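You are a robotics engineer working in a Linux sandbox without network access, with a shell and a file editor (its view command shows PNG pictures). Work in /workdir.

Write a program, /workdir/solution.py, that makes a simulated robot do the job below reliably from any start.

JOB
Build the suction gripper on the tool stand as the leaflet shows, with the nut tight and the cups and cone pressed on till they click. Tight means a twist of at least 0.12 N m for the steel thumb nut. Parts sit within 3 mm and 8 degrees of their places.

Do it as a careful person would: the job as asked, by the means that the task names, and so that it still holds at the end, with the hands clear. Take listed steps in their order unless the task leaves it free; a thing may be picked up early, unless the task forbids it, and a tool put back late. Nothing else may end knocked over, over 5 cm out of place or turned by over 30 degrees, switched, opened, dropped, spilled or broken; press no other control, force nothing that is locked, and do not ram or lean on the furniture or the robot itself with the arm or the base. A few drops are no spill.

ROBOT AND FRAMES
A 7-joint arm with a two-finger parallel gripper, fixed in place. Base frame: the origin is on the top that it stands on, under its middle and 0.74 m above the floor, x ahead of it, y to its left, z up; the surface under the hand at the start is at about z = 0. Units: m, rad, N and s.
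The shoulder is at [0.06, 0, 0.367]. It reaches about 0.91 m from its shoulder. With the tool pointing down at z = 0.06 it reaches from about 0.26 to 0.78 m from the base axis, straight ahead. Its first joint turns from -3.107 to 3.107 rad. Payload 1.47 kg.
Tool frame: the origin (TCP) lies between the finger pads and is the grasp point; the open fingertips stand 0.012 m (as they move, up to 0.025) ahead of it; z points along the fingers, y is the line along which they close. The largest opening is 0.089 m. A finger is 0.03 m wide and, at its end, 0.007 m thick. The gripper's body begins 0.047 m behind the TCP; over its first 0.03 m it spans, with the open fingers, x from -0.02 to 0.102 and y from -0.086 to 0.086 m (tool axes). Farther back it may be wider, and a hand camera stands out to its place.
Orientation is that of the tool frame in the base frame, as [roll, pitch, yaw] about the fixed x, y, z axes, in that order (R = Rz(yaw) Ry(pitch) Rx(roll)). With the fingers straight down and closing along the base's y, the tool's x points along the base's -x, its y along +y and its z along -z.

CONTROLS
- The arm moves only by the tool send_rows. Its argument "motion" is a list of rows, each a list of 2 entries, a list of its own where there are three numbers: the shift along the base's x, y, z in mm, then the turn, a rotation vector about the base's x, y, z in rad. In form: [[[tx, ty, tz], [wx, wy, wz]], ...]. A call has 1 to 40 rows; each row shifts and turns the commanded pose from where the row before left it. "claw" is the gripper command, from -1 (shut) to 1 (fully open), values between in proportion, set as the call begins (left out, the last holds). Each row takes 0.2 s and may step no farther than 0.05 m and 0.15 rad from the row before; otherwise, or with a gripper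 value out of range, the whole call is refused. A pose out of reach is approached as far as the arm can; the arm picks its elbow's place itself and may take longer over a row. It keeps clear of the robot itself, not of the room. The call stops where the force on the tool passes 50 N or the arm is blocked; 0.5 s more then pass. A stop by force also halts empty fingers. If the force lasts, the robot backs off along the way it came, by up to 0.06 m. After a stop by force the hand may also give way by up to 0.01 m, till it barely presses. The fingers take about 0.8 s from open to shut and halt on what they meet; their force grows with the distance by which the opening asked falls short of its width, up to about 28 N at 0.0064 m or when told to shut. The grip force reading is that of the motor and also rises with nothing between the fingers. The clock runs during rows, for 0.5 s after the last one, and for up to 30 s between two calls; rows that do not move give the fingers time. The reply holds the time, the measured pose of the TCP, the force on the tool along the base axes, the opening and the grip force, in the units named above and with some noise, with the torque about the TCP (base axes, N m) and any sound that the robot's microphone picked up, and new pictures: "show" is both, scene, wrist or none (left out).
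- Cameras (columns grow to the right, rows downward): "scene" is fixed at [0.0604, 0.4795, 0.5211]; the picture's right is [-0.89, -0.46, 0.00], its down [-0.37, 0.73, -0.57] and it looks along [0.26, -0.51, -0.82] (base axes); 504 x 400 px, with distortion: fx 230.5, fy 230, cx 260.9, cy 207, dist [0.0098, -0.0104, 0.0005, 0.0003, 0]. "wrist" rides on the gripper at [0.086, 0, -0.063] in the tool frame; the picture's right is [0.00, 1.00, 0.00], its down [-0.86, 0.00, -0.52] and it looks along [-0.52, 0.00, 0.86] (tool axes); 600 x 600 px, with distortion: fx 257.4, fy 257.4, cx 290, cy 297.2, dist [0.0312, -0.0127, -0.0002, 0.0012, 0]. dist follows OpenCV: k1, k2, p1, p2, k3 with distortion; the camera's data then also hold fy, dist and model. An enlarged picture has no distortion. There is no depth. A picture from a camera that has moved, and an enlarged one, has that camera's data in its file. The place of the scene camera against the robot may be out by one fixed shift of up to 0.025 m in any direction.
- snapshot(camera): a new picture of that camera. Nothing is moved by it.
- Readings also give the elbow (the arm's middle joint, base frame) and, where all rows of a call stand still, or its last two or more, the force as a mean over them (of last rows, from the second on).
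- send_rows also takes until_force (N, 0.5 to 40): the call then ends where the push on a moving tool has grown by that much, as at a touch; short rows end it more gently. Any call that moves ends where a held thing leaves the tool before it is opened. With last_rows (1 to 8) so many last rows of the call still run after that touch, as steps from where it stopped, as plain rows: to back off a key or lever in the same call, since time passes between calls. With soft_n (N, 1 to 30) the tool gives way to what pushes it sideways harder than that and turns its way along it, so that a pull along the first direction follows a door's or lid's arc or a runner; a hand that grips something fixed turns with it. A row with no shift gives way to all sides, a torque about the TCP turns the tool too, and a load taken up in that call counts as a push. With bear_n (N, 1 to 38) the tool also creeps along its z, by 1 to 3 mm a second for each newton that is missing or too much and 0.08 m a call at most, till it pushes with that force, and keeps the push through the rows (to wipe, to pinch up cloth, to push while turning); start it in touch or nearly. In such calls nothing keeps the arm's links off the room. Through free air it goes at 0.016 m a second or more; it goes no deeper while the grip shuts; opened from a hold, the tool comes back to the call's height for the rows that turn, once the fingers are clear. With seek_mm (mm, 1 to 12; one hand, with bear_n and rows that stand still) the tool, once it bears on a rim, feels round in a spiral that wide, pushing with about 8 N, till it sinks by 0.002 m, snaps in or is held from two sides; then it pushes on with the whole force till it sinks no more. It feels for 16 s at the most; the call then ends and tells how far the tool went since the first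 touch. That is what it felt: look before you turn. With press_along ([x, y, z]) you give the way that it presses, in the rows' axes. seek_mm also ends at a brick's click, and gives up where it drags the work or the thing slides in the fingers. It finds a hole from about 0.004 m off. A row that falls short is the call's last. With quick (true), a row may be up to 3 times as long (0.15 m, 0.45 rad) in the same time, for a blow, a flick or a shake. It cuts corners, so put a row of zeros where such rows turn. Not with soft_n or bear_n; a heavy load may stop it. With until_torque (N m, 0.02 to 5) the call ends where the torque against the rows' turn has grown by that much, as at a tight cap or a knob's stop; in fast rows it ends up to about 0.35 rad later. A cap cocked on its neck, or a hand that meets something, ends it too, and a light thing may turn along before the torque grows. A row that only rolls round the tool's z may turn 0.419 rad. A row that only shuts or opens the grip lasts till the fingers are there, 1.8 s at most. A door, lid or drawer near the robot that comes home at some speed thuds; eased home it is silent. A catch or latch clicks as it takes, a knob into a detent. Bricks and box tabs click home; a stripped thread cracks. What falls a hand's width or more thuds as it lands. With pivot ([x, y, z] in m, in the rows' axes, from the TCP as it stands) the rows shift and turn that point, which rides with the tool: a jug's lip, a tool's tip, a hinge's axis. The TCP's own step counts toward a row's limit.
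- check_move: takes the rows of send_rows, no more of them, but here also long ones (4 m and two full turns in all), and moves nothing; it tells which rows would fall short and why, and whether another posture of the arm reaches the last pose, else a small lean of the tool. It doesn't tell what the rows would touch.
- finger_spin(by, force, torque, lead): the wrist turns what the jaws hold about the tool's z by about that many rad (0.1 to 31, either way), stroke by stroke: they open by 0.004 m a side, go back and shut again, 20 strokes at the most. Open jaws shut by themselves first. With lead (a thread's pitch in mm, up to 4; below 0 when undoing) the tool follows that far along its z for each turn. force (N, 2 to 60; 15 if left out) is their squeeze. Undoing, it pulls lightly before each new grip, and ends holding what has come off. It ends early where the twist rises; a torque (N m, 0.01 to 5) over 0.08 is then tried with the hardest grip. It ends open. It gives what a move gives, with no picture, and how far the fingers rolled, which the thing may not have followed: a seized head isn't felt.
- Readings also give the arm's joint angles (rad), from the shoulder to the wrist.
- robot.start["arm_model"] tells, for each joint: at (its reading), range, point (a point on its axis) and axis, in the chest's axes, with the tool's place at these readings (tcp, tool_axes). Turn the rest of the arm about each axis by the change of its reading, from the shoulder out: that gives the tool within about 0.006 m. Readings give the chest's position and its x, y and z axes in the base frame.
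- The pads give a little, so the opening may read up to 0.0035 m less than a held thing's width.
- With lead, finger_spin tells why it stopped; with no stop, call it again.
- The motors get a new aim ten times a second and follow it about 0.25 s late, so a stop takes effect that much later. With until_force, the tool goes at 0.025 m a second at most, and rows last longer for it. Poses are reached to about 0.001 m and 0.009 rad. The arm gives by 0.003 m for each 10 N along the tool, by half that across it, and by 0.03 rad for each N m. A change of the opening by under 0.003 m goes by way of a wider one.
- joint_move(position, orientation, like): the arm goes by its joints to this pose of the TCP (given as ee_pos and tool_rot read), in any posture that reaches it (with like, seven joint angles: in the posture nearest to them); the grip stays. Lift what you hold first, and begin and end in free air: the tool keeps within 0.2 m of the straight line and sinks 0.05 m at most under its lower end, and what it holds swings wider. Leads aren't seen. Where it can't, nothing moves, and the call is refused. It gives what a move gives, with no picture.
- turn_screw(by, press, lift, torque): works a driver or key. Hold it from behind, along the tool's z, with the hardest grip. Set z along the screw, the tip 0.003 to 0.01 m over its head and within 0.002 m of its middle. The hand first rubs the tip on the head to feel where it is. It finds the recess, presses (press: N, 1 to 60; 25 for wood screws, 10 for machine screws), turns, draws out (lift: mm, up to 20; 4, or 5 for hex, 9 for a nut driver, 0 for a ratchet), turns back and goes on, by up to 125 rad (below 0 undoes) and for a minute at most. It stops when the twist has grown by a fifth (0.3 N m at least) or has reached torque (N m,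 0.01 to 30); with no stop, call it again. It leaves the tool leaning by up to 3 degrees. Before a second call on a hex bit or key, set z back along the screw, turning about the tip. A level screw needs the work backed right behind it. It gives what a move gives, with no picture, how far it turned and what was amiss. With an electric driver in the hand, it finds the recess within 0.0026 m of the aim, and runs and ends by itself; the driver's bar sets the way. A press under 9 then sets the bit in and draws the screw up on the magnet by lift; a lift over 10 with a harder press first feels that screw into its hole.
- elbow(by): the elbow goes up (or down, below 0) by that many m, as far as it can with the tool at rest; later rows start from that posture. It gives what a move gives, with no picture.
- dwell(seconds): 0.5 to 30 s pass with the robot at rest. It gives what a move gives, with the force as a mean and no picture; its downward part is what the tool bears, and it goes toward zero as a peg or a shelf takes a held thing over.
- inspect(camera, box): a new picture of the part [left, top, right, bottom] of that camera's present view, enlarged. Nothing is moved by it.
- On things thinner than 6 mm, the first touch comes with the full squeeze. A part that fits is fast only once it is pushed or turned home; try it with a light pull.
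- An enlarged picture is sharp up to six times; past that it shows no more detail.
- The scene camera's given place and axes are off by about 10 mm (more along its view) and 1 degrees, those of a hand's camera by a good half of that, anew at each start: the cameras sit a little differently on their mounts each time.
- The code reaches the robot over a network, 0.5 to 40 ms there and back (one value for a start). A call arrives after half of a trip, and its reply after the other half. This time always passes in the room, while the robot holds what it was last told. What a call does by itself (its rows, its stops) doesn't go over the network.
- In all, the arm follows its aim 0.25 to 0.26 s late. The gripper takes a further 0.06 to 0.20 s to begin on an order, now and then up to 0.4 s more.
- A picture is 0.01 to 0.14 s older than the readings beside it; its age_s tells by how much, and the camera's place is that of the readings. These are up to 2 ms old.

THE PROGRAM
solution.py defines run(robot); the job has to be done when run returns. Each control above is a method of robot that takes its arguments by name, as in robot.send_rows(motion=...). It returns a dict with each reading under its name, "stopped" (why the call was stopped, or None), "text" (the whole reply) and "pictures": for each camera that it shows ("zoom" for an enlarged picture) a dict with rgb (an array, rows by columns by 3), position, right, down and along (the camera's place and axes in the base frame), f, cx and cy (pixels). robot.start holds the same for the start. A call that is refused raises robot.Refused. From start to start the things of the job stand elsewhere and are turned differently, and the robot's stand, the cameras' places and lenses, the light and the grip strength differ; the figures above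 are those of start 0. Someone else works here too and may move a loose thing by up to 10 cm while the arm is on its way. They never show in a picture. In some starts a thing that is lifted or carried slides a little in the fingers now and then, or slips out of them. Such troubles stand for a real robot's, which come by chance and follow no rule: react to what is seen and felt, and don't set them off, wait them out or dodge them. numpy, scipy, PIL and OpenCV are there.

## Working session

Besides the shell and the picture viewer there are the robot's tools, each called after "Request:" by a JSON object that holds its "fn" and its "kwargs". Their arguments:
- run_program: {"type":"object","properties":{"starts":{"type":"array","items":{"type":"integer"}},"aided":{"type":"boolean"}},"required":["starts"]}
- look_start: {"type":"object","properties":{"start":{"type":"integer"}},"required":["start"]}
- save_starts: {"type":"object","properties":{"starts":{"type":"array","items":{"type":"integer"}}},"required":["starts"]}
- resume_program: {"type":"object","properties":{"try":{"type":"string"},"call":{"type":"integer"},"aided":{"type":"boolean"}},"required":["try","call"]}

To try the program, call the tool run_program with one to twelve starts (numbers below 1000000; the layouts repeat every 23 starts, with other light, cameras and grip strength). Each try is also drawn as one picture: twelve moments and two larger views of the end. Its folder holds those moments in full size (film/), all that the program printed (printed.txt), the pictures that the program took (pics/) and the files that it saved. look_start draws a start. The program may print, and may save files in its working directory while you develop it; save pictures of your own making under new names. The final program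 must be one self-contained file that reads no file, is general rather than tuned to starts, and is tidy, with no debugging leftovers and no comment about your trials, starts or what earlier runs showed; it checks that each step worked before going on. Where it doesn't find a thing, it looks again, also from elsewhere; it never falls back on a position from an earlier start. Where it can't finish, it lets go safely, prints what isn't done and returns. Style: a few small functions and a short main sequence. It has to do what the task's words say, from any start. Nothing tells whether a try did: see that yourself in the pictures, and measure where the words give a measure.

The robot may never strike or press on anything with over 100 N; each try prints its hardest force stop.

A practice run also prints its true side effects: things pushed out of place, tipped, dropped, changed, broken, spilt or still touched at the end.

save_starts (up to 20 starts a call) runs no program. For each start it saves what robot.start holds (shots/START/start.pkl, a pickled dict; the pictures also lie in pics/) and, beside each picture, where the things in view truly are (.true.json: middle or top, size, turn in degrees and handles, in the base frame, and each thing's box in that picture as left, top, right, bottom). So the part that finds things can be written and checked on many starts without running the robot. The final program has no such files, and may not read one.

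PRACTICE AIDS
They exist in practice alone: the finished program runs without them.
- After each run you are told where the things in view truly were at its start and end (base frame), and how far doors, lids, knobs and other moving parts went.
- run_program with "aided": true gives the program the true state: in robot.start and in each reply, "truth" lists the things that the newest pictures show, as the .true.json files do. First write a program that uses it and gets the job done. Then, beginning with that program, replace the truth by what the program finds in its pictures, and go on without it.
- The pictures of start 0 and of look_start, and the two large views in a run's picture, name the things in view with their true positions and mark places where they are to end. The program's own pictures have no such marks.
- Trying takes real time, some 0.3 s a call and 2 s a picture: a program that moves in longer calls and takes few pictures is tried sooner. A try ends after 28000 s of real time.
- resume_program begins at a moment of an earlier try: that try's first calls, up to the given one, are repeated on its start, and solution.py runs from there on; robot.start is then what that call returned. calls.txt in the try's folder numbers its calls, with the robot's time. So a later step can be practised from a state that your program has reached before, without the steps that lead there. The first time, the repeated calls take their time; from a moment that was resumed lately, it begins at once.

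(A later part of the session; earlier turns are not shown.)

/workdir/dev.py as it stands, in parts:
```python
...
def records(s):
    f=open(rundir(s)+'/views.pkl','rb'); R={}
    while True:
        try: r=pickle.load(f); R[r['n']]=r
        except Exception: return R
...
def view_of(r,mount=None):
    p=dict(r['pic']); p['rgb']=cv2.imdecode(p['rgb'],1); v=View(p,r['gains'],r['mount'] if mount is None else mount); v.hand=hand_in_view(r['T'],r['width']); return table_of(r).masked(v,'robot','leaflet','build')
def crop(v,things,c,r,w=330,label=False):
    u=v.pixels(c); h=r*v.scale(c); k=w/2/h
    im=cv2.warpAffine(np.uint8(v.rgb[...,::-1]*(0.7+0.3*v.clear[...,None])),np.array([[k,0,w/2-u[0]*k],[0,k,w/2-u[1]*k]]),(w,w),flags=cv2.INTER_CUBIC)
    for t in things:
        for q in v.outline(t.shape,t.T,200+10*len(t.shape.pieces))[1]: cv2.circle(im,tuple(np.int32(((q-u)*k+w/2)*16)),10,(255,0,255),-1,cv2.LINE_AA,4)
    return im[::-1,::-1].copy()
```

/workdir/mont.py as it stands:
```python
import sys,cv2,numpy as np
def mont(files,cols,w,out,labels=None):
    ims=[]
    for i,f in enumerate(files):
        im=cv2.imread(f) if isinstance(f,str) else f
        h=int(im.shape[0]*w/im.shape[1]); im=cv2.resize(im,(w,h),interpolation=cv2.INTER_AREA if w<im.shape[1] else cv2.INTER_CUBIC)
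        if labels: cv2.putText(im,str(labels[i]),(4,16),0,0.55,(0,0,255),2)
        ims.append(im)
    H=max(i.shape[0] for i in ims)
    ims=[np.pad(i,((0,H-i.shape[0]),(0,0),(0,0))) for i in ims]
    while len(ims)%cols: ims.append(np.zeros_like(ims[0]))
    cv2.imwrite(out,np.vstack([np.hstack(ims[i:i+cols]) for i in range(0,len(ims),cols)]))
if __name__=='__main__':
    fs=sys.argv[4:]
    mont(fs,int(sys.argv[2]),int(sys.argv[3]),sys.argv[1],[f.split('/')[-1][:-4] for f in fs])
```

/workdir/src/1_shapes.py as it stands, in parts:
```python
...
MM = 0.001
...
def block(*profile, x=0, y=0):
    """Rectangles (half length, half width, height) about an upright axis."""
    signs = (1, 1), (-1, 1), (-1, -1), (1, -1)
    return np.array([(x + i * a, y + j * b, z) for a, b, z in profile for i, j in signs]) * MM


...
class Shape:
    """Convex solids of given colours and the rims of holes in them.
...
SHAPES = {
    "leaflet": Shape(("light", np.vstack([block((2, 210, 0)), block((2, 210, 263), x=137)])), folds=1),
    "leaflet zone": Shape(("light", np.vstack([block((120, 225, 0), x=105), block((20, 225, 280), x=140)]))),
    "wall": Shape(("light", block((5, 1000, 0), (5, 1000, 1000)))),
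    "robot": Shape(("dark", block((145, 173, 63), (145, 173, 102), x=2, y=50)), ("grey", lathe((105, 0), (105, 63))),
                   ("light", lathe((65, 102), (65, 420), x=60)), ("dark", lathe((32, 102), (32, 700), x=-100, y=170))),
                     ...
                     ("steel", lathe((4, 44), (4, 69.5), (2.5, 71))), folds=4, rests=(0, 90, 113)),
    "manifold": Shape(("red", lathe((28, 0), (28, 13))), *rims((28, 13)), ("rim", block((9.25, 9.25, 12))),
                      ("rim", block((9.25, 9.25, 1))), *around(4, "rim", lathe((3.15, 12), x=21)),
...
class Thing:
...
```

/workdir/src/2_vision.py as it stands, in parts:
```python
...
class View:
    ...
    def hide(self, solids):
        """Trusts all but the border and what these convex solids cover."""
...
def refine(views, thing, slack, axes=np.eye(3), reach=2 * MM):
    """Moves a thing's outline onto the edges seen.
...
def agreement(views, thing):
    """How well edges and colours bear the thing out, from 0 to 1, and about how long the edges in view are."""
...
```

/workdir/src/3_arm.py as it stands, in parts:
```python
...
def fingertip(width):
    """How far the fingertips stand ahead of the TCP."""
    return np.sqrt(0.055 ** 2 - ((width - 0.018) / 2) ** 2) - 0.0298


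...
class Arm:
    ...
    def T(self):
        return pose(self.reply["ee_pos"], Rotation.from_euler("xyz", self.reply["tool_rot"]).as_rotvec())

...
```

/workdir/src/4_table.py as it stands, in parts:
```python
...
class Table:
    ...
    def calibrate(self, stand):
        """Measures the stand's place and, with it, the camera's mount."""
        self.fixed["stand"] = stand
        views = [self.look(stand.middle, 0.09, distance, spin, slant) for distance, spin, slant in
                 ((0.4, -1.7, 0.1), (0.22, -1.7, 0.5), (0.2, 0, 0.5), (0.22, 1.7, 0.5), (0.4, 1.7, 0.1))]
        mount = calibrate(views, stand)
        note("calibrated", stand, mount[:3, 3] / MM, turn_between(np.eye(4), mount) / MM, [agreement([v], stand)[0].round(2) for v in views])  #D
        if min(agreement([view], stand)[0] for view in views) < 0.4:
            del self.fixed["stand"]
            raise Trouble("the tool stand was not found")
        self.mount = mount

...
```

```bash
cd /workdir && for s in 3 1 5 17; do grep -B6 -E "calibrated" runs/016_start$s/log.txt | grep pic | cut -c1-130 | tail -5; done; cat > t1.py <<'E'
from dev import *
import re
for s in (3,1,5,17):
    L=open(f'runs/016_start{s}/log.txt').read()
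    n=int(re.findall(r'\[pic (\d+)',L[:L.index('calibrated')])[-1])
    R=records(f'016_start{s}/') if 0 else records(s)
    stand=Thing('stand',R[n+1]['fixed']['stand']); mount=R[n+1]['mount']
    print(s,stand)
    for k in range(n-4,n+1):
        v=view_of(R[k],mount)
        t=refine([v],stand,(3,3,0,0,0,3))
        d=(t.middle-stand.middle)
        t2=refine([v],stand,(3,3,3,0,0,3))
        print('  ',k,R[k]['pic'].get('age_s'),(d/MM).round(2),(v.T[:3,:3].T@d/MM).round(2),round(t.score,2),'|',(v.T[:3,:3].T@(t2.middle-stand.middle)/MM).round(2), (inv(R[k]['T'])@v.given)[:3,3].round(4))
E
python3 t1.py
```

```text
   [pic 14 t=58 real=36 q=[-0.0, -0.6, 0.1, 2.5, 0.1, 1.3, 1.8]]
   [pic 15 t=60 real=37 q=[-0.1, -0.3, -0.0, 2.9, 0.0, 0.5, 1.6]]
   [pic 16 t=64 real=39 q=[0.2, -0.1, -0.2, 2.9, -0.1, 0.4, 0.1]]
   [pic 17 t=68 real=41 q=[0.4, -0.3, -0.4, 2.9, -0.3, 0.5, -1.4]]
   [pic 18 t=72 real=44 q=[0.2, -0.7, -0.3, 2.5, -0.2, 1.3, -1.6]]
   [pic 12 t=57 real=32 q=[-0.5, -0.5, -0.3, 2.4, -0.1, 1.2, 2.0]]
   [pic 13 t=60 real=34 q=[-0.5, -0.1, -0.5, 2.8, -0.1, 0.5, 1.7]]
   [pic 14 t=64 real=37 q=[-0.4, -0.0, -0.6, 2.7, -0.0, 0.4, 0.0]]
   [pic 15 t=68 real=39 q=[-0.3, -0.1, -0.7, 2.8, -0.2, 0.5, -1.5]]
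   [pic 16 t=72 real=41 q=[-0.8, -0.5, -0.3, 2.4, -0.1, 1.2, -1.7]]
   [pic 15 t=67 real=41 q=[0.1, -0.6, 0.0, 2.5, 0.0, 1.2, 1.8]]
   [pic 16 t=70 real=43 q=[-0.0, -0.2, -0.1, 2.8, -0.0, 0.5, 1.7]]
   [pic 17 t=74 real=45 q=[0.2, -0.1, -0.2, 2.8, -0.0, 0.4, 0.0]]
   [pic 18 t=78 real=47 q=[0.4, -0.2, -0.4, 2.8, -0.2, 0.5, -1.5]]
   [pic 19 t=82 real=49 q=[0.1, -0.6, -0.3, 2.5, -0.2, 1.3, -1.7]]
   [pic 12 t=47 real=29 q=[-1.2, -0.3, 0.2, 2.3, 0.1, 1.2, 1.7]]
   [pic 13 t=50 real=31 q=[-1.2, 0.0, 0.1, 2.6, -0.0, 0.5, 1.6]]
   [pic 14 t=54 real=33 q=[-1.2, 0.1, 0.2, 2.6, -0.0, 0.5, 0.0]]
   [pic 15 t=58 real=36 q=[-1.2, 0.0, 0.2, 2.6, -0.0, 0.5, -1.6]]
   [pic 16 t=61 real=38 q=[-1.3, -0.3, 0.1, 2.3, 0.0, 1.2, -1.8]]
3 stand(359.2 -11.4 22.5 y45.7 l0.0 s0.00)
   14 0.053 [-0.08  0.04  0.  ] [0.09 0.02 0.01] 0.89 | [ 0.1  -0.11  0.28] [ 0.0855 -0.0002 -0.0636]
   15 0.033 [0.13 0.12 0.  ] [-0.11  0.11  0.07] 0.87 | [-0.1   0.15 -0.27] [ 0.0853 -0.0003 -0.0638]
   16 0.051 [ 0.24 -0.01  0.  ] [ 0.   -0.21 -0.13] 0.87 | [ 0.04 -0.35  0.69] [ 0.0867 -0.0006 -0.0637]
   17 0.039 [ 0. -0.  0.] [0. 0. 0.] 0.84 | [ 0.03 -0.01  0.12] [ 0.0867  0.0006 -0.0635]
   18 0.029 [-0.09  0.03  0.  ] [-0.08 -0.03 -0.02] 0.89 | [-0.07 -0.21  0.42] [ 0.0868  0.0003 -0.0635]
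1 stand(244.6 -263.0 22.5 y-0.3 l0.0 s0.00)
   12 0.056 [-0.1   0.07  0.  ] [ 0.1  -0.05 -0.03] 0.89 | [ 0.1   0.06 -0.23] [ 0.087  -0.0005 -0.0635]
   13 0.037 [0.05 0.   0.  ] [-0.02  0.04  0.03] 0.8 | [-0.08  0.26 -0.84] [ 0.0869 -0.0006 -0.0636]
   14 0.033 [ 0.18 -0.01  0.  ] [-0.15 -0.09 -0.06] 0.82 | [-0.3  -0.07  0.61] [ 0.0864  0.0006 -0.0636]
   15 0.03 [-0.03 -0.17  0.  ] [0.11 0.11 0.07] 0.86 | [ 0.08 -0.02  0.86] [ 0.0854  0.0001 -0.0637]
   16 0.042 [-0.09  0.03  0.  ] [-0.08  0.04  0.02] 0.89 | [-0.08  0.04  0.02] [ 0.0854  0.0004 -0.0634]
5 stand(358.8 -11.3 22.5 y45.7 l0.0 s0.00)
   15 0.042 [-0.21  0.08  0.  ] [0.22 0.04 0.03] 0.84 | [ 0.22 -0.19  0.48] [ 0.0851  0.0001 -0.0638]
   16 0.047 [0.44 0.3  0.  ] [-0.39  0.32  0.18] 0.8 | [-0.55  0.17 -1.32] [ 0.0852 -0.0001 -0.0638]
   17 0.024 [ 0.18 -0.1   0.  ] [ 0.09 -0.16 -0.1 ] 0.86 | [ 0.09 -0.18  0.  ] [ 0.0869 -0.0005 -0.0633]
   18 0.044 [ 0.18 -0.43  0.  ] [0.13 0.38 0.23] 0.81 | [0.21 0.35 1.3 ] [ 0.087   0.0003 -0.0637]
   19 0.026 [-0.19  0.02  0.  ] [-0.19 -0.03 -0.02] 0.83 | [-0.19  0.08 -0.28] [ 0.0869  0.0007 -0.0636]
17 stand(245.5 -312.5 22.5 y-0.3 l0.0 s0.00)
   12 0.018 [-0.1  -0.03  0.  ] [ 0.01 -0.08 -0.05] 0.8 | [ 0.01 -0.   -0.19] [ 0.0857 -0.0002 -0.0633]
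   13 0.034 [0.04 0.09 0.  ] [0.07 0.06 0.04] 0.8 | [ 0.01  0.23 -0.67] [ 0.0855 -0.0003 -0.0632]
   14 0.032 [0.19 0.11 0.  ] [-0.22  0.01  0.  ] 0.71 | [-0.22  0.04  0.21] [ 0.0869 -0.0004 -0.0632]
   15 0.019 [ 0.01 -0.01  0.  ] [ 0.02 -0.   -0.  ] 0.87 | [-0.01 -0.03  0.49] [ 0.0866  0.0004 -0.0633]
   16 0.025 [-0.05 -0.04  0.  ] [0.   0.05 0.03] 0.83 | [ 0.    0.11 -0.08] [ 0.0866  0.0008 -0.0637]
```

```bash
cd /workdir && cat > t1.py <<'E'
from dev import *
for s in (3,1,5,17):
    R=records(s); A=[];y=[];w=[];A2=[]
    for r in R.values():
        p=r['pic']; T=r['T']; A.append(np.c_[T[:3,:3],np.eye(3)]); y.append(np.array(p['position'])-T[:3,3])
        C=Rotation.from_matrix(np.c_[p['right'],p['down'],p['along']]).as_matrix()
        if not w: C0=T[:3,:3].T@C
        w.append(Rotation.from_matrix(C@(T[:3,:3]@C0).T).as_rotvec())
    A=np.vstack(A);y=np.hstack(y);x=np.linalg.lstsq(A,y)[0]; e=(y-A@x).reshape(-1,3)
    print(s,(x/MM).round(2),'res',(e.std(0)/MM).round(3),(abs(e).max(0)/MM).round(2))
    y=np.hstack(w);x=np.linalg.lstsq(A,y)[0]; e=(y-A@x).reshape(-1,3)
    print('   rot',(x/MM).round(2),'res',(e.std(0)/MM).round(3),(abs(e).max(0)/MM).round(2))
print({k:v for k,v in p.items() if k!='rgb'})
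E
python3 t1.py; head -c 1500 runs/016_start3/calls.txt
```

```text
3 [ 86.19  -0.   -63.07   0.4    0.6    0.38] res [0.166 0.155 0.15 ] [0.49 0.48 0.43]
   rot [-1.08 -0.6  -0.32  0.95  0.27  0.3 ] res [0.61  0.607 0.681] [1.33 1.51 1.56]
1 [ 86.16   0.01 -63.18  -0.26  -0.72   0.3 ] res [0.171 0.153 0.152] [0.38 0.42 0.45]
   rot [-0.01  0.49 -1.63  0.77  0.24 -0.74] res [0.645 0.629 0.633] [1.46 1.55 1.51]
5 [ 86.2    0.05 -63.12   0.38   0.87   0.47] res [0.165 0.178 0.157] [0.42 0.49 0.41]
   rot [-1.74  0.58  0.01  0.76  1.6  -0.14] res [0.711 0.591 0.549] [1.87 1.54 1.38]
17 [ 86.19   0.02 -63.05   0.71  -0.24   0.44] res [0.178 0.159 0.194] [0.42 0.36 0.55]
   rot [ 0.73  1.49 -0.89  0.55  0.23 -0.86] res [0.615 0.678 0.609] [1.85 1.51 1.44]
{'position': array([ 0.2534, -0.2119,  0.1909]), 'right': array([-0.9697, -0.1462,  0.1958]), 'down': array([0.0117, 0.7728, 0.6346]), 'along': array([-0.2441,  0.6176, -0.7476]), 'f': 944.6, 'cx': 303.7, 'cy': 340.6, 'age_s': 0.028}
1 1.7 s send_rows
2 5.2 s joint_move
3 5.2 s inspect
4 6.6 s send_rows
5 8.4 s joint_move
6 8.4 s inspect
7 9.4 s check_move
8 15.4 s send_rows
9 15.4 s inspect
10 15.5 s check_move
11 19.0 s send_rows
12 19.0 s inspect
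13 19.1 s check_move
14 21.8 s send_rows
15 21.8 s inspect
16 21.9 s check_move
17 23.6 s send_rows
18 23.6 s inspect
19 23.6 s check_move
20 25.3 s send_rows
21 25.3 s inspect
22 25.4 s check_move
23 27.1 s send_rows
24 27.1 s inspect
25 27.2 s check_move
26 30.3 s send_rows
27 30.3 s inspect
28 30.4 s check_move
29 32.7 s send_rows
30 32.7 s inspect
31 32.8 s check_move
32 37.5 s send_rows
33 37.5 s inspect
34 37.5 s check_move
35 40.6 s send_rows
36 41.6 s elbow
37 41.6 s inspect
38 41.7 s check_move
39 46.5 s send_rows
40 46.5 s inspect
41 47.7 s check_move
42 56.2 s send_rows
43 57.5 s send_rows
44 57.5 s inspect
45 57.5 s check_move
46 60.1 s send_rows
47 60.1 s inspect
48 60.1 s check_move
49 64.1 s send_rows
50 64.1 s inspect
51 64.1 s check_move
52 68.0 s send_rows
53 68.0 s inspect
54 68.1 s check_move
55 70.6 s send_rows
56 71.5 s elbow
57 71.5 s inspect
58 101.5 s check_move
59 104.6 s send_rows
60 104.6 s inspect
61 104.7 s check_move
62 108.6 s send_rows
63 108.6 s inspect
64 109.6 s check_move
65 112.9 s send_rows
66 112.9 s inspect
67 114.4 s send_rows
68 115.3 s send_rows
69 117.0 s send_rows
70 117.9 s send_rows
71 119.8 s send_rows
72 121.5 s send_rows
73 121.6 s check_move
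74 126.1 s send_rows
75 126.1 s inspect
76 128.0 s send_rows
77 129.
```

```bash
cd /workdir && cat mont.py && cat > t1.py <<'E'
from dev import *
R=records(5)
ims=[]
for k in (71,72,79,80):
    r=R[k]; v=view_of(r); ims.append(np.uint8(v.rgb[...,::-1]))
cv2.imwrite('view/a.png',np.vstack([np.hstack(ims[:2]),np.hstack(ims[2:])]))
E
python3 t1.py
```

```text
import sys,cv2,numpy as np
def mont(files,cols,w,out,labels=None):
    ims=[]
    for i,f in enumerate(files):
        im=cv2.imread(f) if isinstance(f,str) else f
        h=int(im.shape[0]*w/im.shape[1]); im=cv2.resize(im,(w,h),interpolation=cv2.INTER_AREA if w<im.shape[1] else cv2.INTER_CUBIC)
        if labels: cv2.putText(im,str(labels[i]),(4,16),0,0.55,(0,0,255),2)
        ims.append(im)
    H=max(i.shape[0] for i in ims)
    ims=[np.pad(i,((0,H-i.shape[0]),(0,0),(0,0))) for i in ims]
    while len(ims)%cols: ims.append(np.zeros_like(ims[0]))
    cv2.imwrite(out,np.vstack([np.hstack(ims[i:i+cols]) for i in range(0,len(ims),cols)]))
if __name__=='__main__':
    fs=sys.argv[4:]
    mont(fs,int(sys.argv[2]),int(sys.argv[3]),sys.argv[1],[f.split('/')[-1][:-4] for f in fs])
```

View /workdir/view/a.png

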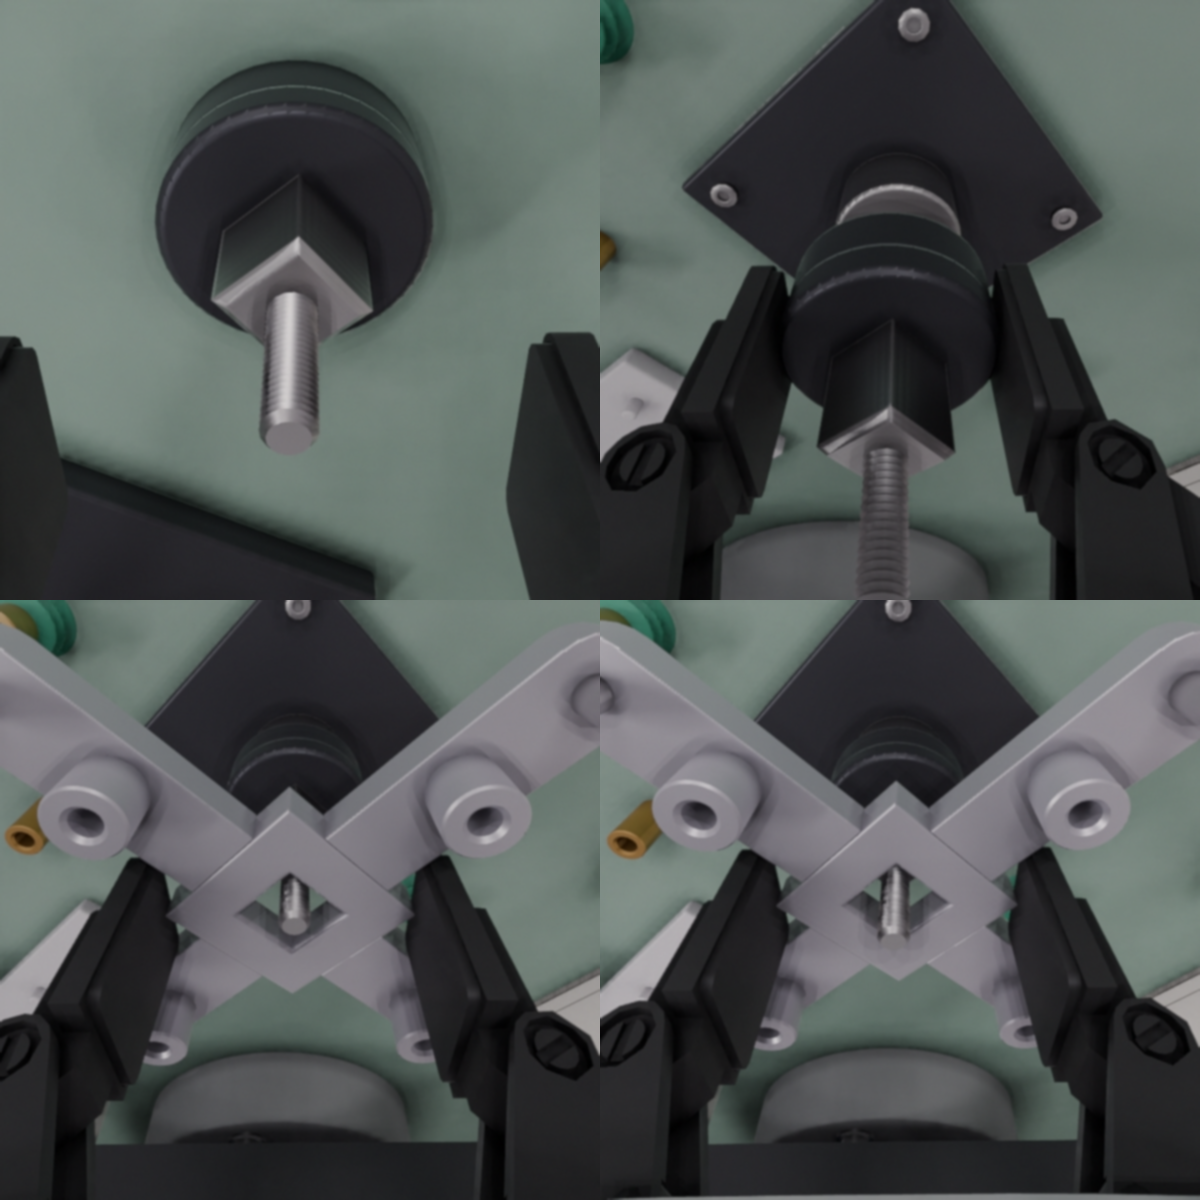

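```bash
cd /workdir && cat > t1.py <<'E'
from dev import *
import re
def fingers(w):
    a,tip=w/2/MM,fingertip(w)/MM
    return Shape(*[("dark",block((15,3.5,tip-37),(15,3.5,tip),y=s*(a+3.5))) for s in (-1,1)])
ims=[]
for s in (3,1,5,17):
    L=open(f'runs/016_start{s}/log.txt').read()
    n=int(re.findall(r'\[pic (\d+)',L[:L.index('calibrated')])[-1])
    R=records(s)
    stand=Thing('stand',R[n+1]['fixed']['stand']); mount=R[n+1]['mount']
    lens=inv(R[1]['T'])@view_of(R[1]).given
    def V(k,m):
        v=view_of(R[k],m); v.given=R[k]['T']@lens; return v
    views=[V(k,mount) for k in range(n-4,n+1)]
    mount=calibrate(views,stand)
    print(s,stand,[agreement([v],stand)[0].round(2) for v in views])
    for v in views:
        t=refine([v],stand,(3,3,0,0,0,3)); print('  ',(v.T[:3,:3].T@(t.middle-stand.middle)/MM).round(2),end='')
    print()
    for k,r in R.items():
        if r['held'] and r['held'][0] in('adapter','cross','manifold','sleeve','bridge'):
            v=V(k,mount); v.hide([]); SHAPES['f']=fingers(r['width']); t=Thing('f',r['T'])
            f=refine([v],t,(2,2,0,0,0,1),r['T'][:3,:3])
            print('   ',k,r['held'][0],round(r['width'],4),((inv(r['T'])@f.T)[:3,3]/MM).round(2),round(np.degrees((inv(r['T'])@f.T)[1,0]),2),round(f.score,2))
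            if r['held'][0]=='sleeve' and len(ims)<3 or r['held'][0]=='adapter' and len(ims)==0: ims.append(crop(v,[f],f.middle,.05,600))
mont(ims,3,600,'view/a.png')
E
python3 t1.py
```

```text
3 stand(358.8 -12.2 22.5 y45.8 l0.0 s0.00) [0.89, 0.87, 0.87, 0.82, 0.89]
   [0.01 0.01 0.  ]   [-0.02 -0.01 -0.01]   [0.08 0.09 0.06]   [0.03 0.   0.  ]   [-0.01 -0.01 -0.01]
    30 bridge 0.0118 [-1.36 -0.41  0.  ] -0.56 0.69
    34 adapter 0.0503 [ 0.65 -0.51  0.  ] -0.43 0.46
    35 adapter 0.0503 [ 0.64 -0.52  0.  ] -0.46 0.45
    41 cross 0.062 [ 1.48 -0.54 -0.  ] -0.54 0.43
    42 cross 0.062 [ 1.5  -0.56  0.  ] -0.55 0.44
    48 manifold 0.0561 [ 0.51 -0.42  0.  ] -0.28 0.43
    49 manifold 0.0561 [ 0.52 -0.44  0.  ] -0.35 0.45
1 stand(245.0 -262.5 22.5 y-0.8 l0.0 s0.00) [0.88, 0.81, 0.8, 0.85, 0.89]
   [ 0.02 -0.12 -0.07]   [0.07 0.09 0.05]   [-0.18 -0.02 -0.01]   [-0.06  0.08  0.05]   [-0.01  0.08  0.05]
    20 bridge 0.012 [-0.82  0.58 -0.  ] 0.73 0.6
    28 sleeve 0.0153 [0.39 0.58 0.  ] 0.59 0.61
    32 sleeve 0.0156 [-0.38  0.57  0.  ] 0.53 0.62
    36 sleeve 0.0157 [-0.5  0.6  0. ] 0.49 0.66
    40 sleeve 0.0154 [ 0.26  0.58 -0.  ] 0.57 0.62
    50 sleeve 0.0157 [-0.51  0.59  0.  ] 0.53 0.65
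    54 sleeve 0.016 [-0.72  0.58  0.  ] 0.66 0.67
    58 sleeve 0.016 [-0.71  0.62 -0.  ] 0.49 0.68
    62 sleeve 0.0159 [-0.66  0.6   0.  ] 0.52 0.68
    66 sleeve 0.0161 [-0.8   0.63  0.  ] 0.53 0.67
    70 adapter 0.0502 [1.03 0.56 0.  ] 0.45 0.44
    71 adapter 0.0502 [1.04 0.55 0.  ] 0.52 0.43
    77 cross 0.062 [1.72 0.5  0.  ] 0.42 0.42
    78 cross 0.062 [ 1.71  0.49 -0.  ] 0.44 0.42
    84 manifold 0.0561 [0.84 0.54 0.  ] 0.45 0.46
    85 manifold 0.0561 [0.86 0.54 0.  ] 0.46 0.46
5 stand(358.7 -12.5 22.5 y44.7 l0.0 s0.00) [0.84, 0.77, 0.85, 0.8, 0.82]
   [ 0.11 -0.05 -0.03]   [-0.41 -0.12 -0.07]   [-0.02  0.06  0.04]   [0.25 0.09 0.06]   [-0.21  0.13  0.08]
    24 sleeve 0.016 [-0.08  0.5  -0.  ] -0.11 0.52
    28 bridge 0.0421 [-0.15  0.44  0.  ] 0.33 0.39
    72 adapter 0.0503 [ 1.85  0.45 -0.  ] 0.04 0.39
    73 adapter 0.0503 [1.84 0.5  0.  ] 0.14 0.39
    79 cross 0.0621 [2.43 0.44 0.  ] -0.01 0.39
    80 cross 0.0621 [2.43 0.45 0.  ] 0.01 0.39
    86 manifold 0.0562 [1.72 0.37 0.  ] 0.0 0.41
    87 manifold 0.0562 [1.72 0.42 0.  ] 0.13 0.41
17 stand(245.1 -312.6 22.5 y-0.8 l0.0 s0.00) [0.8, 0.8, 0.73, 0.86, 0.82]
   [-0.04 -0.15 -0.09]   [0.12 0.1  0.06]   [-0.13 -0.08 -0.05]   [-0.07 -0.   -0.  ]   [0.04 0.17 0.1 ]
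    24 sleeve 0.016 [-1.09  0.78 -0.  ] 1.48 0.47
    28 bridge 0.0122 [-1.3   1.05  0.  ] 0.41 0.59
    40 adapter 0.0501 [0.77 0.6  0.  ] 0.49 0.43
    41 adapter 0.0501 [ 0.79  0.61 -0.  ] 0.5 0.43
    47 cross 0.0619 [ 1.33  0.32 -0.  ] 0.28 0.47
    48 cross 0.0619 [1.3  0.31 0.  ] 0.25 0.46
    54 manifold 0.0563 [-0.31  0.55 -0.  ] 0.4 0.42
    55 manifold 0.0563 [-0.17  0.55  0.  ] 0.44 0.43
```

View /workdir/view/a.png

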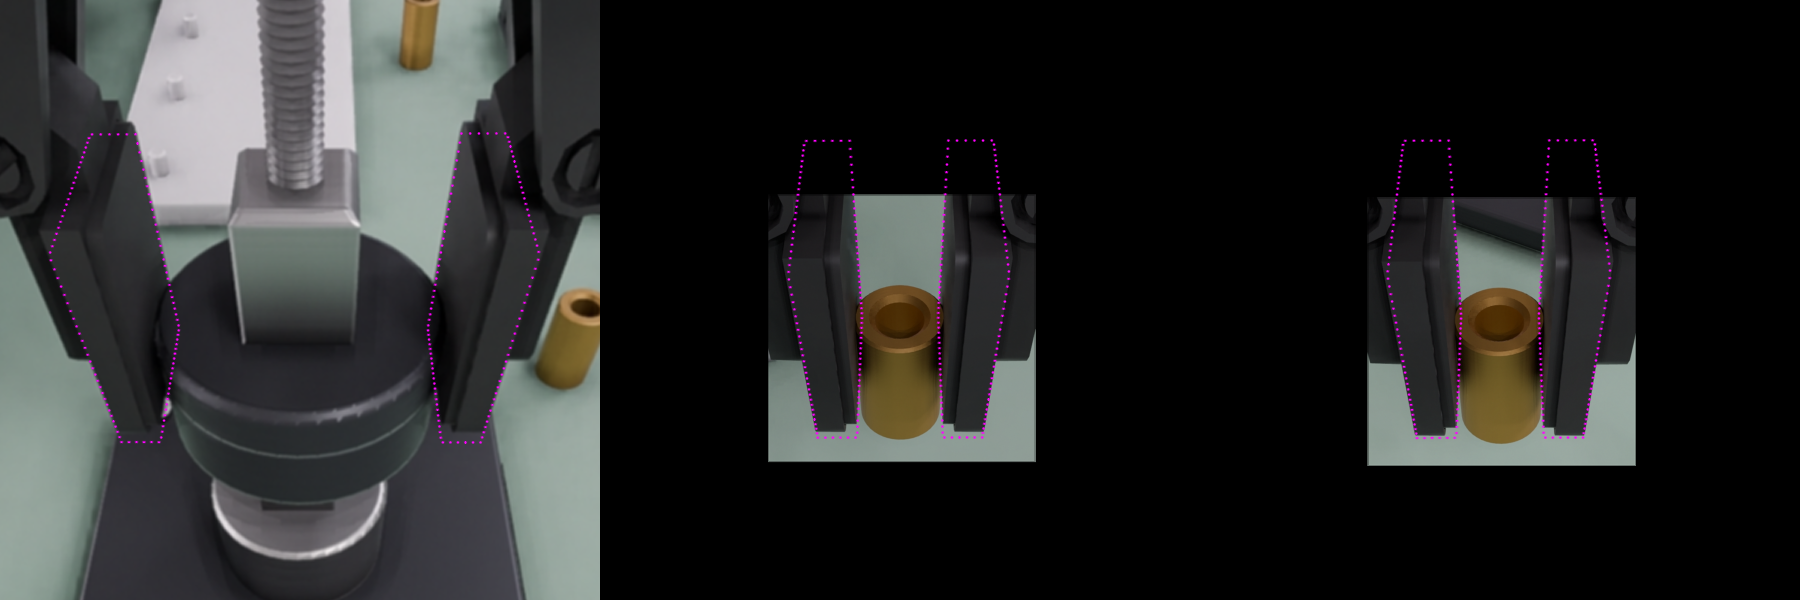

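```bash
cd /workdir && cat > jumps.py <<'E'
from dev import *
for s in sys.argv[1:]:
    R=records(int(s) if s.isdigit() else s); known=[]
    print('==',s)
    for k,r in R.items():
        for t in r['truth']:
            c=np.array(t['centre'])
            if not any(n==t['name'] and norm(c-p)<0.004 for n,p in known):
                known.append((t['name'],c))
                held=r['held'] and norm(c-r['T'][:3,3])<0.06
                if k>14 and not held: print(k,t['name'],c,t['yaw'],t['tilt'])
E
python3 jumps.py 3 1 5 17; grep -n -B12 -A12 "slipped" runs/016_start5/log.txt | cut -c1-260
```

```text
== 3
23 suction cup [ 0.54  -0.363  0.015] 81.0 0
31 air bridge [ 0.52  -0.062  0.014] 173.0 0
36 wrist adapter [ 0.359 -0.012  0.07 ] 135.0 0
43 gripper cross [ 0.358 -0.013  0.081] 45.0 0
50 vacuum manifold [ 0.359 -0.013  0.073] -45.0 0
== 1
21 air bridge [ 0.341 -0.399  0.014] 125.0 0
25 suction cup [ 0.161 -0.399  0.015] -114.0 0
29 filter sleeve [ 0.321 -0.52   0.013] 128.0 0
33 filter sleeve [ 0.281 -0.42   0.013] 127.0 0
37 filter sleeve [ 0.081 -0.4    0.013] -32.0 0
41 filter sleeve [ 0.321 -0.459  0.013] 129.0 0
44 filter sleeve [ 0.065 -0.468  0.013] -34.0 0
51 filter sleeve [ 0.101 -0.339  0.013] 105.0 0
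59 filter sleeve [ 0.081 -0.319  0.013] 94.0 0
72 wrist adapter [ 0.245 -0.262  0.07 ] 179.0 0
79 gripper cross [ 0.245 -0.262  0.081] 89.0 0
86 vacuum manifold [ 0.245 -0.262  0.073] 89.0 0
== 5
25 filter sleeve [0.539 0.018 0.013] -128.0 0
29 air bridge [ 0.64  -0.063  0.014] 85.0 0
33 suction cup [0.481 0.098 0.015] -62.0 0
37 suction cup [0.142 0.4   0.015] 68.0 0
45 suction cup [ 0.561 -0.062  0.015] -86.0 0
61 suction cup [ 0.551 -0.067  0.012] -98.0 83
65 suction cup [0.412 0.088 0.015] -64.0 180
74 wrist adapter [ 0.359 -0.012  0.07 ] 136.0 0
81 gripper cross [ 0.358 -0.012  0.081] -45.0 0
88 vacuum manifold [ 0.358 -0.012  0.073] 136.0 0
== 17
25 filter sleeve [ 0.141 -0.442  0.013] -6.0 0
29 air bridge [-0.14  -0.24   0.014] -130.0 0
33 suction cup [-0.061 -0.28   0.015] 23.0 0
37 suction cup [ 0.3   -0.54   0.015] -179.0 0
42 wrist adapter [ 0.245 -0.312  0.07 ] -180.0 0
49 gripper cross [ 0.245 -0.312  0.081] 90.0 0
56 vacuum manifold [ 0.245 -0.312  0.073] 90.0 0
132-  put down cup(560.0 -60.0 15.1 y-16.9 l0.0 s0.00) [-0.1223  0.497   0.0349  0.001   0.5559  0.0027] 0.0004
133-CLEAR [cup(270.0 -78.9 14.3 y-1.7 l179.6 s0.70)]
134-   [pic 61 t=528 real=397 q=[-0.4, 0.4, 0.3, 2.1, -0.2, 0.7, -0.7]]
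135-   [pic 62 t=532 real=400 q=[-0.1, 0.4, -0.0, 2.1, 0.0, 0.7, 0.9]]
136-  study [ 0.56   -0.06    0.0151] [cup(550.4 -66.2 12.0 y-96.2 l81.4 s0.75), cone(558.2 -67.0 12.7 y-9.4 l10.5 s0.41), cone(550.8 -66.5 10.9 y-95.5 l88.8 s0.38), sleeve(551.5 -67.5 8.5 y-98.0 l83.6 s0.30), cup(530.3 -65.7 9.1 y87.8 l80.0 s0.20), sleeve(557
137-     -> [cup(550.4 -66.2 12.0 y-96.2 l81.4 s0.75)]
138-   [pic 63 t=540 real=409 q=[-0.3, 0.5, 0.1, 2.1, -0.1, 0.5, 0.1]]
139-  grip cup(550.4 -66.2 12.0 y-96.2 l81.4 s0.75) cup(550.9 -65.6 12.0 y-96.2 l81.4 s0.79) [-0.1344  0.4925  0.0334  0.0004 -0.      0.0257] [0. 0. 1.] [ 0.0023 -0.      0.0214] ([0.551, -0.067, 0.012], -98.0, 83)
140-   [pic 64 t=551 real=421 q=[-0.0, 0.4, 0.2, 2.4, -0.2, 0.4, 0.2]]
141-    held cup(477.2 99.0 62.3 y-76.6 l81.1 s0.00) cup(479.1 100.0 62.3 y-80.3 l81.1 s0.58) cup(479.5 100.1 62.7 y-80.8 l80.5 s0.59)  ([0.478, 0.098, 0.055], -85.0, 76)
142-  put down cup(480.0 100.0 12.1 y-76.6 l81.4 s0.00) [ 0.2324  0.4278  0.0338 -0.0015 -0.0001  0.0013] 0.0004
143-   ! send_rows 552.2 [0.4758, 0.0984, 0.0843] [ 0.  -0.1 -0.6]  stopped in row 1: the held thing left the tool; the commanded pose is now the measured one
144:SETBACK the part slipped out of the fingers
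145-CLEAR [cup(270.0 -78.9 14.3 y-1.7 l179.6 s0.70)]
146-   [pic 65 t=560 real=428 q=[0.4, -0.1, 1.0, 2.7, 0.1, 0.5, -0.9]]
147-   [pic 66 t=564 real=433 q=[0.3, -0.1, 1.0, 2.7, 0.1, 0.5, 0.8]]
148-  study [0.14   0.32   0.0151] [cup(141.4 320.2 15.1 y4.0 l0.7 s0.69)]
149-     -> [cup(141.4 320.1 14.8 y4.5 l0.0 s0.68)]
150-   [pic 67 t=568 real=436 q=[0.3, 0.2, 0.9, 2.7, -0.5, 0.3, 0.4]]
151-  grip cup(141.4 320.1 14.8 y4.5 l0.0 s0.68) cup(140.9 320.6 14.8 y4.5 l0.0 s0.69) [ 1.3216  0.3303  0.0382 -0.     -0.     -0.0219] [0. 0. 1.] [0.     0.     0.0234] ([0.142, 0.4, 0.015], 68.0, 0)
152-   elbow -0.05820897257399098 [0.791, 0.283, 0.621, 2.623, -0.529, 0.318, 0.382]
153-   [pic 68 t=581 real=453 q=[0.8, 0.3, 0.6, 2.6, -0.5, 0.3, 0.4]]
154-    held cup(80.4 359.8 64.1 y16.6 l0.3 s0.00) cup(79.9 359.5 64.2 y16.6 l0.3 s0.59) cup(79.9 360.4 65.3 y16.6 l0.3 s0.64)  ([0.142, 0.4, 0.015], 68.0, 0)
155-  put down cup(80.0 360.0 15.1 y16.6 l0.0 s0.00) [1.5139 0.3609 0.0382 0.0006 0.0073 0.0014] 0.0004
156-   ! send_rows 585.8 [0.0797, 0.3613, 0.0381] [ 1.2 -0.6  0.5]  stopped in row 6: the force on the tool changed by as much as was asked; the commanded pose now lies on the row's line, as far along as the tool got
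```

```bash
cd /workdir && grep -B1 "held" runs/016_start5/log.txt | grep -v '^--' | cut -c1-220 | head -24; cat > t1.py <<'E'
from dev import *
ims=[]
for s in (5,17,3):
  R=records(s)
  for k,r in R.items():
    if r['held'] and r['held'][0] in('cup','sleeve') and len(ims)<15:
        v=view_of(r); v.hide([]); t=Thing(r['held'][0],r['T']@r['held'][1])
        im=crop(v,[t],t.middle,.026,380); cv2.putText(im,f'{s}:{k}',(5,20),0,.6,(0,0,255),2); ims.append(im)
mont(ims,5,380,'view/a.png')
E
python3 t1.py
```

```text
   [pic 24 t=168 real=171 q=[-0.1, 0.8, 0.2, 1.5, -0.1, 1.3, 0.1]]
    held sleeve(538.6 21.7 64.1 y12.4 l0.0 s0.00) sleeve(537.8 23.8 64.8 y12.7 l0.1 s0.48) sleeve(540.1 23.9 65.9 y12.5 l0.8 s0.60) SLID ([0.539, 0.022, 0.065], -128.0, 1)
   [pic 28 t=219 real=208 q=[-0.3, 0.7, 0.2, 1.8, -0.2, 0.7, 0.1]]
    held bridge(639.7 -54.9 62.4 y84.3 l0.3 s0.00) bridge(639.4 -53.0 62.4 y84.7 l0.3 s0.77) bridge(639.2 -53.0 62.2 y84.8 l0.4 s0.77)  ([0.64, -0.055, 0.063], 84.0, 0)
   [pic 32 t=266 real=240 q=[-0.4, 0.4, 0.6, 2.4, -0.5, 0.5, 0.4]]
    held cup(480.6 100.1 66.1 y43.3 l0.1 s0.00) cup(480.5 100.8 66.2 y43.4 l0.1 s0.44) cup(481.6 101.1 67.6 y43.3 l1.2 s0.52) SLID ([0.481, 0.099, 0.066], -61.0, 4)
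   [pic 36 t=306 real=267 q=[1.0, 0.3, 0.4, 2.5, -0.3, 0.4, 0.2]]
    held cup(142.1 401.0 65.1 y99.0 l0.2 s0.00) cup(142.0 401.1 65.3 y99.0 l0.2 s0.44) cup(142.3 402.0 66.2 y98.9 l0.1 s0.48)  ([0.143, 0.401, 0.065], 68.0, 3)
   [pic 40 t=347 real=293 q=[0.7, 0.2, 0.5, 2.7, -0.3, 0.3, 0.3]]
    held cup(140.5 320.8 66.8 y56.0 l0.3 s0.00) cup(140.0 320.4 66.9 y56.0 l0.3 s0.43) cup(140.2 321.3 67.9 y56.0 l0.6 s0.48)  ([0.142, 0.4, 0.015], 68.0, 0)
   [pic 44 t=381 real=311 q=[-0.1, 0.5, -0.0, 2.1, 0.0, 0.5, -0.0]]
    held cup(562.2 -64.2 64.8 y-17.1 l0.3 s0.00) cup(562.0 -62.4 64.9 y-17.1 l0.3 s0.56) cup(562.7 -62.5 65.8 y-17.0 l0.2 s0.61)  ([0.562, -0.064, 0.064], -86.0, 1)
   [pic 48 t=416 real=331 q=[0.1, 0.4, 0.1, 2.4, -0.1, 0.4, 0.1]]
    held cup(479.5 101.2 64.5 y33.5 l0.2 s0.00) cup(478.1 101.8 64.6 y33.5 l0.2 s0.53) cup(479.1 102.1 65.8 y33.6 l0.4 s0.59)  ([0.479, 0.1, 0.064], -61.0, 2)
   [pic 52 t=450 real=350 q=[-0.1, 0.5, 0.0, 2.1, -0.0, 0.5, -0.0]]
    held cup(560.5 -61.4 65.4 y-17.0 l0.3 s0.00) cup(559.5 -60.0 65.5 y-17.0 l0.3 s0.44) cup(560.8 -60.1 67.0 y-17.0 l0.2 s0.52) SLID ([0.56, -0.062, 0.065], -85.0, 2)
   [pic 56 t=481 real=368 q=[0.1, 0.4, 0.1, 2.4, -0.1, 0.4, 0.1]]
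    held cup(480.6 98.4 65.5 y33.8 l0.1 s0.00) cup(480.3 99.5 65.7 y33.8 l0.1 s0.58) cup(481.2 99.7 66.7 y33.8 l0.4 s0.65)  ([0.481, 0.098, 0.065], -60.0, 1)
   [pic 60 t=513 real=387 q=[-0.1, 0.5, 0.0, 2.1, -0.0, 0.5, 0.0]]
    held cup(559.3 -59.3 63.3 y-17.0 l0.1 s0.00) cup(556.7 -58.4 63.3 y-16.9 l0.1 s0.29) cup(554.2 -57.2 65.4 y-18.7 l32.0 s0.45) SLID ([0.559, -0.06, 0.066], -85.0, 5)
   [pic 64 t=551 real=421 q=[-0.0, 0.4, 0.2, 2.4, -0.2, 0.4, 0.2]]
    held cup(477.2 99.0 62.3 y-76.6 l81.1 s0.00) cup(479.1 100.0 62.3 y-80.3 l81.1 s0.58) cup(479.5 100.1 62.7 y-80.8 l80.5 s0.59)  ([0.478, 0.098, 0.055], -85.0, 76)
  put down cup(480.0 100.0 12.1 y-76.6 l81.4 s0.00) [ 0.2324  0.4278  0.0338 -0.0015 -0.0001  0.0013] 0.0004
   ! send_rows 552.2 [0.4758, 0.0984, 0.0843] [ 0.  -0.1 -0.6]  stopped in row 1: the held thing left the tool; the commanded pose is now the measured one
```

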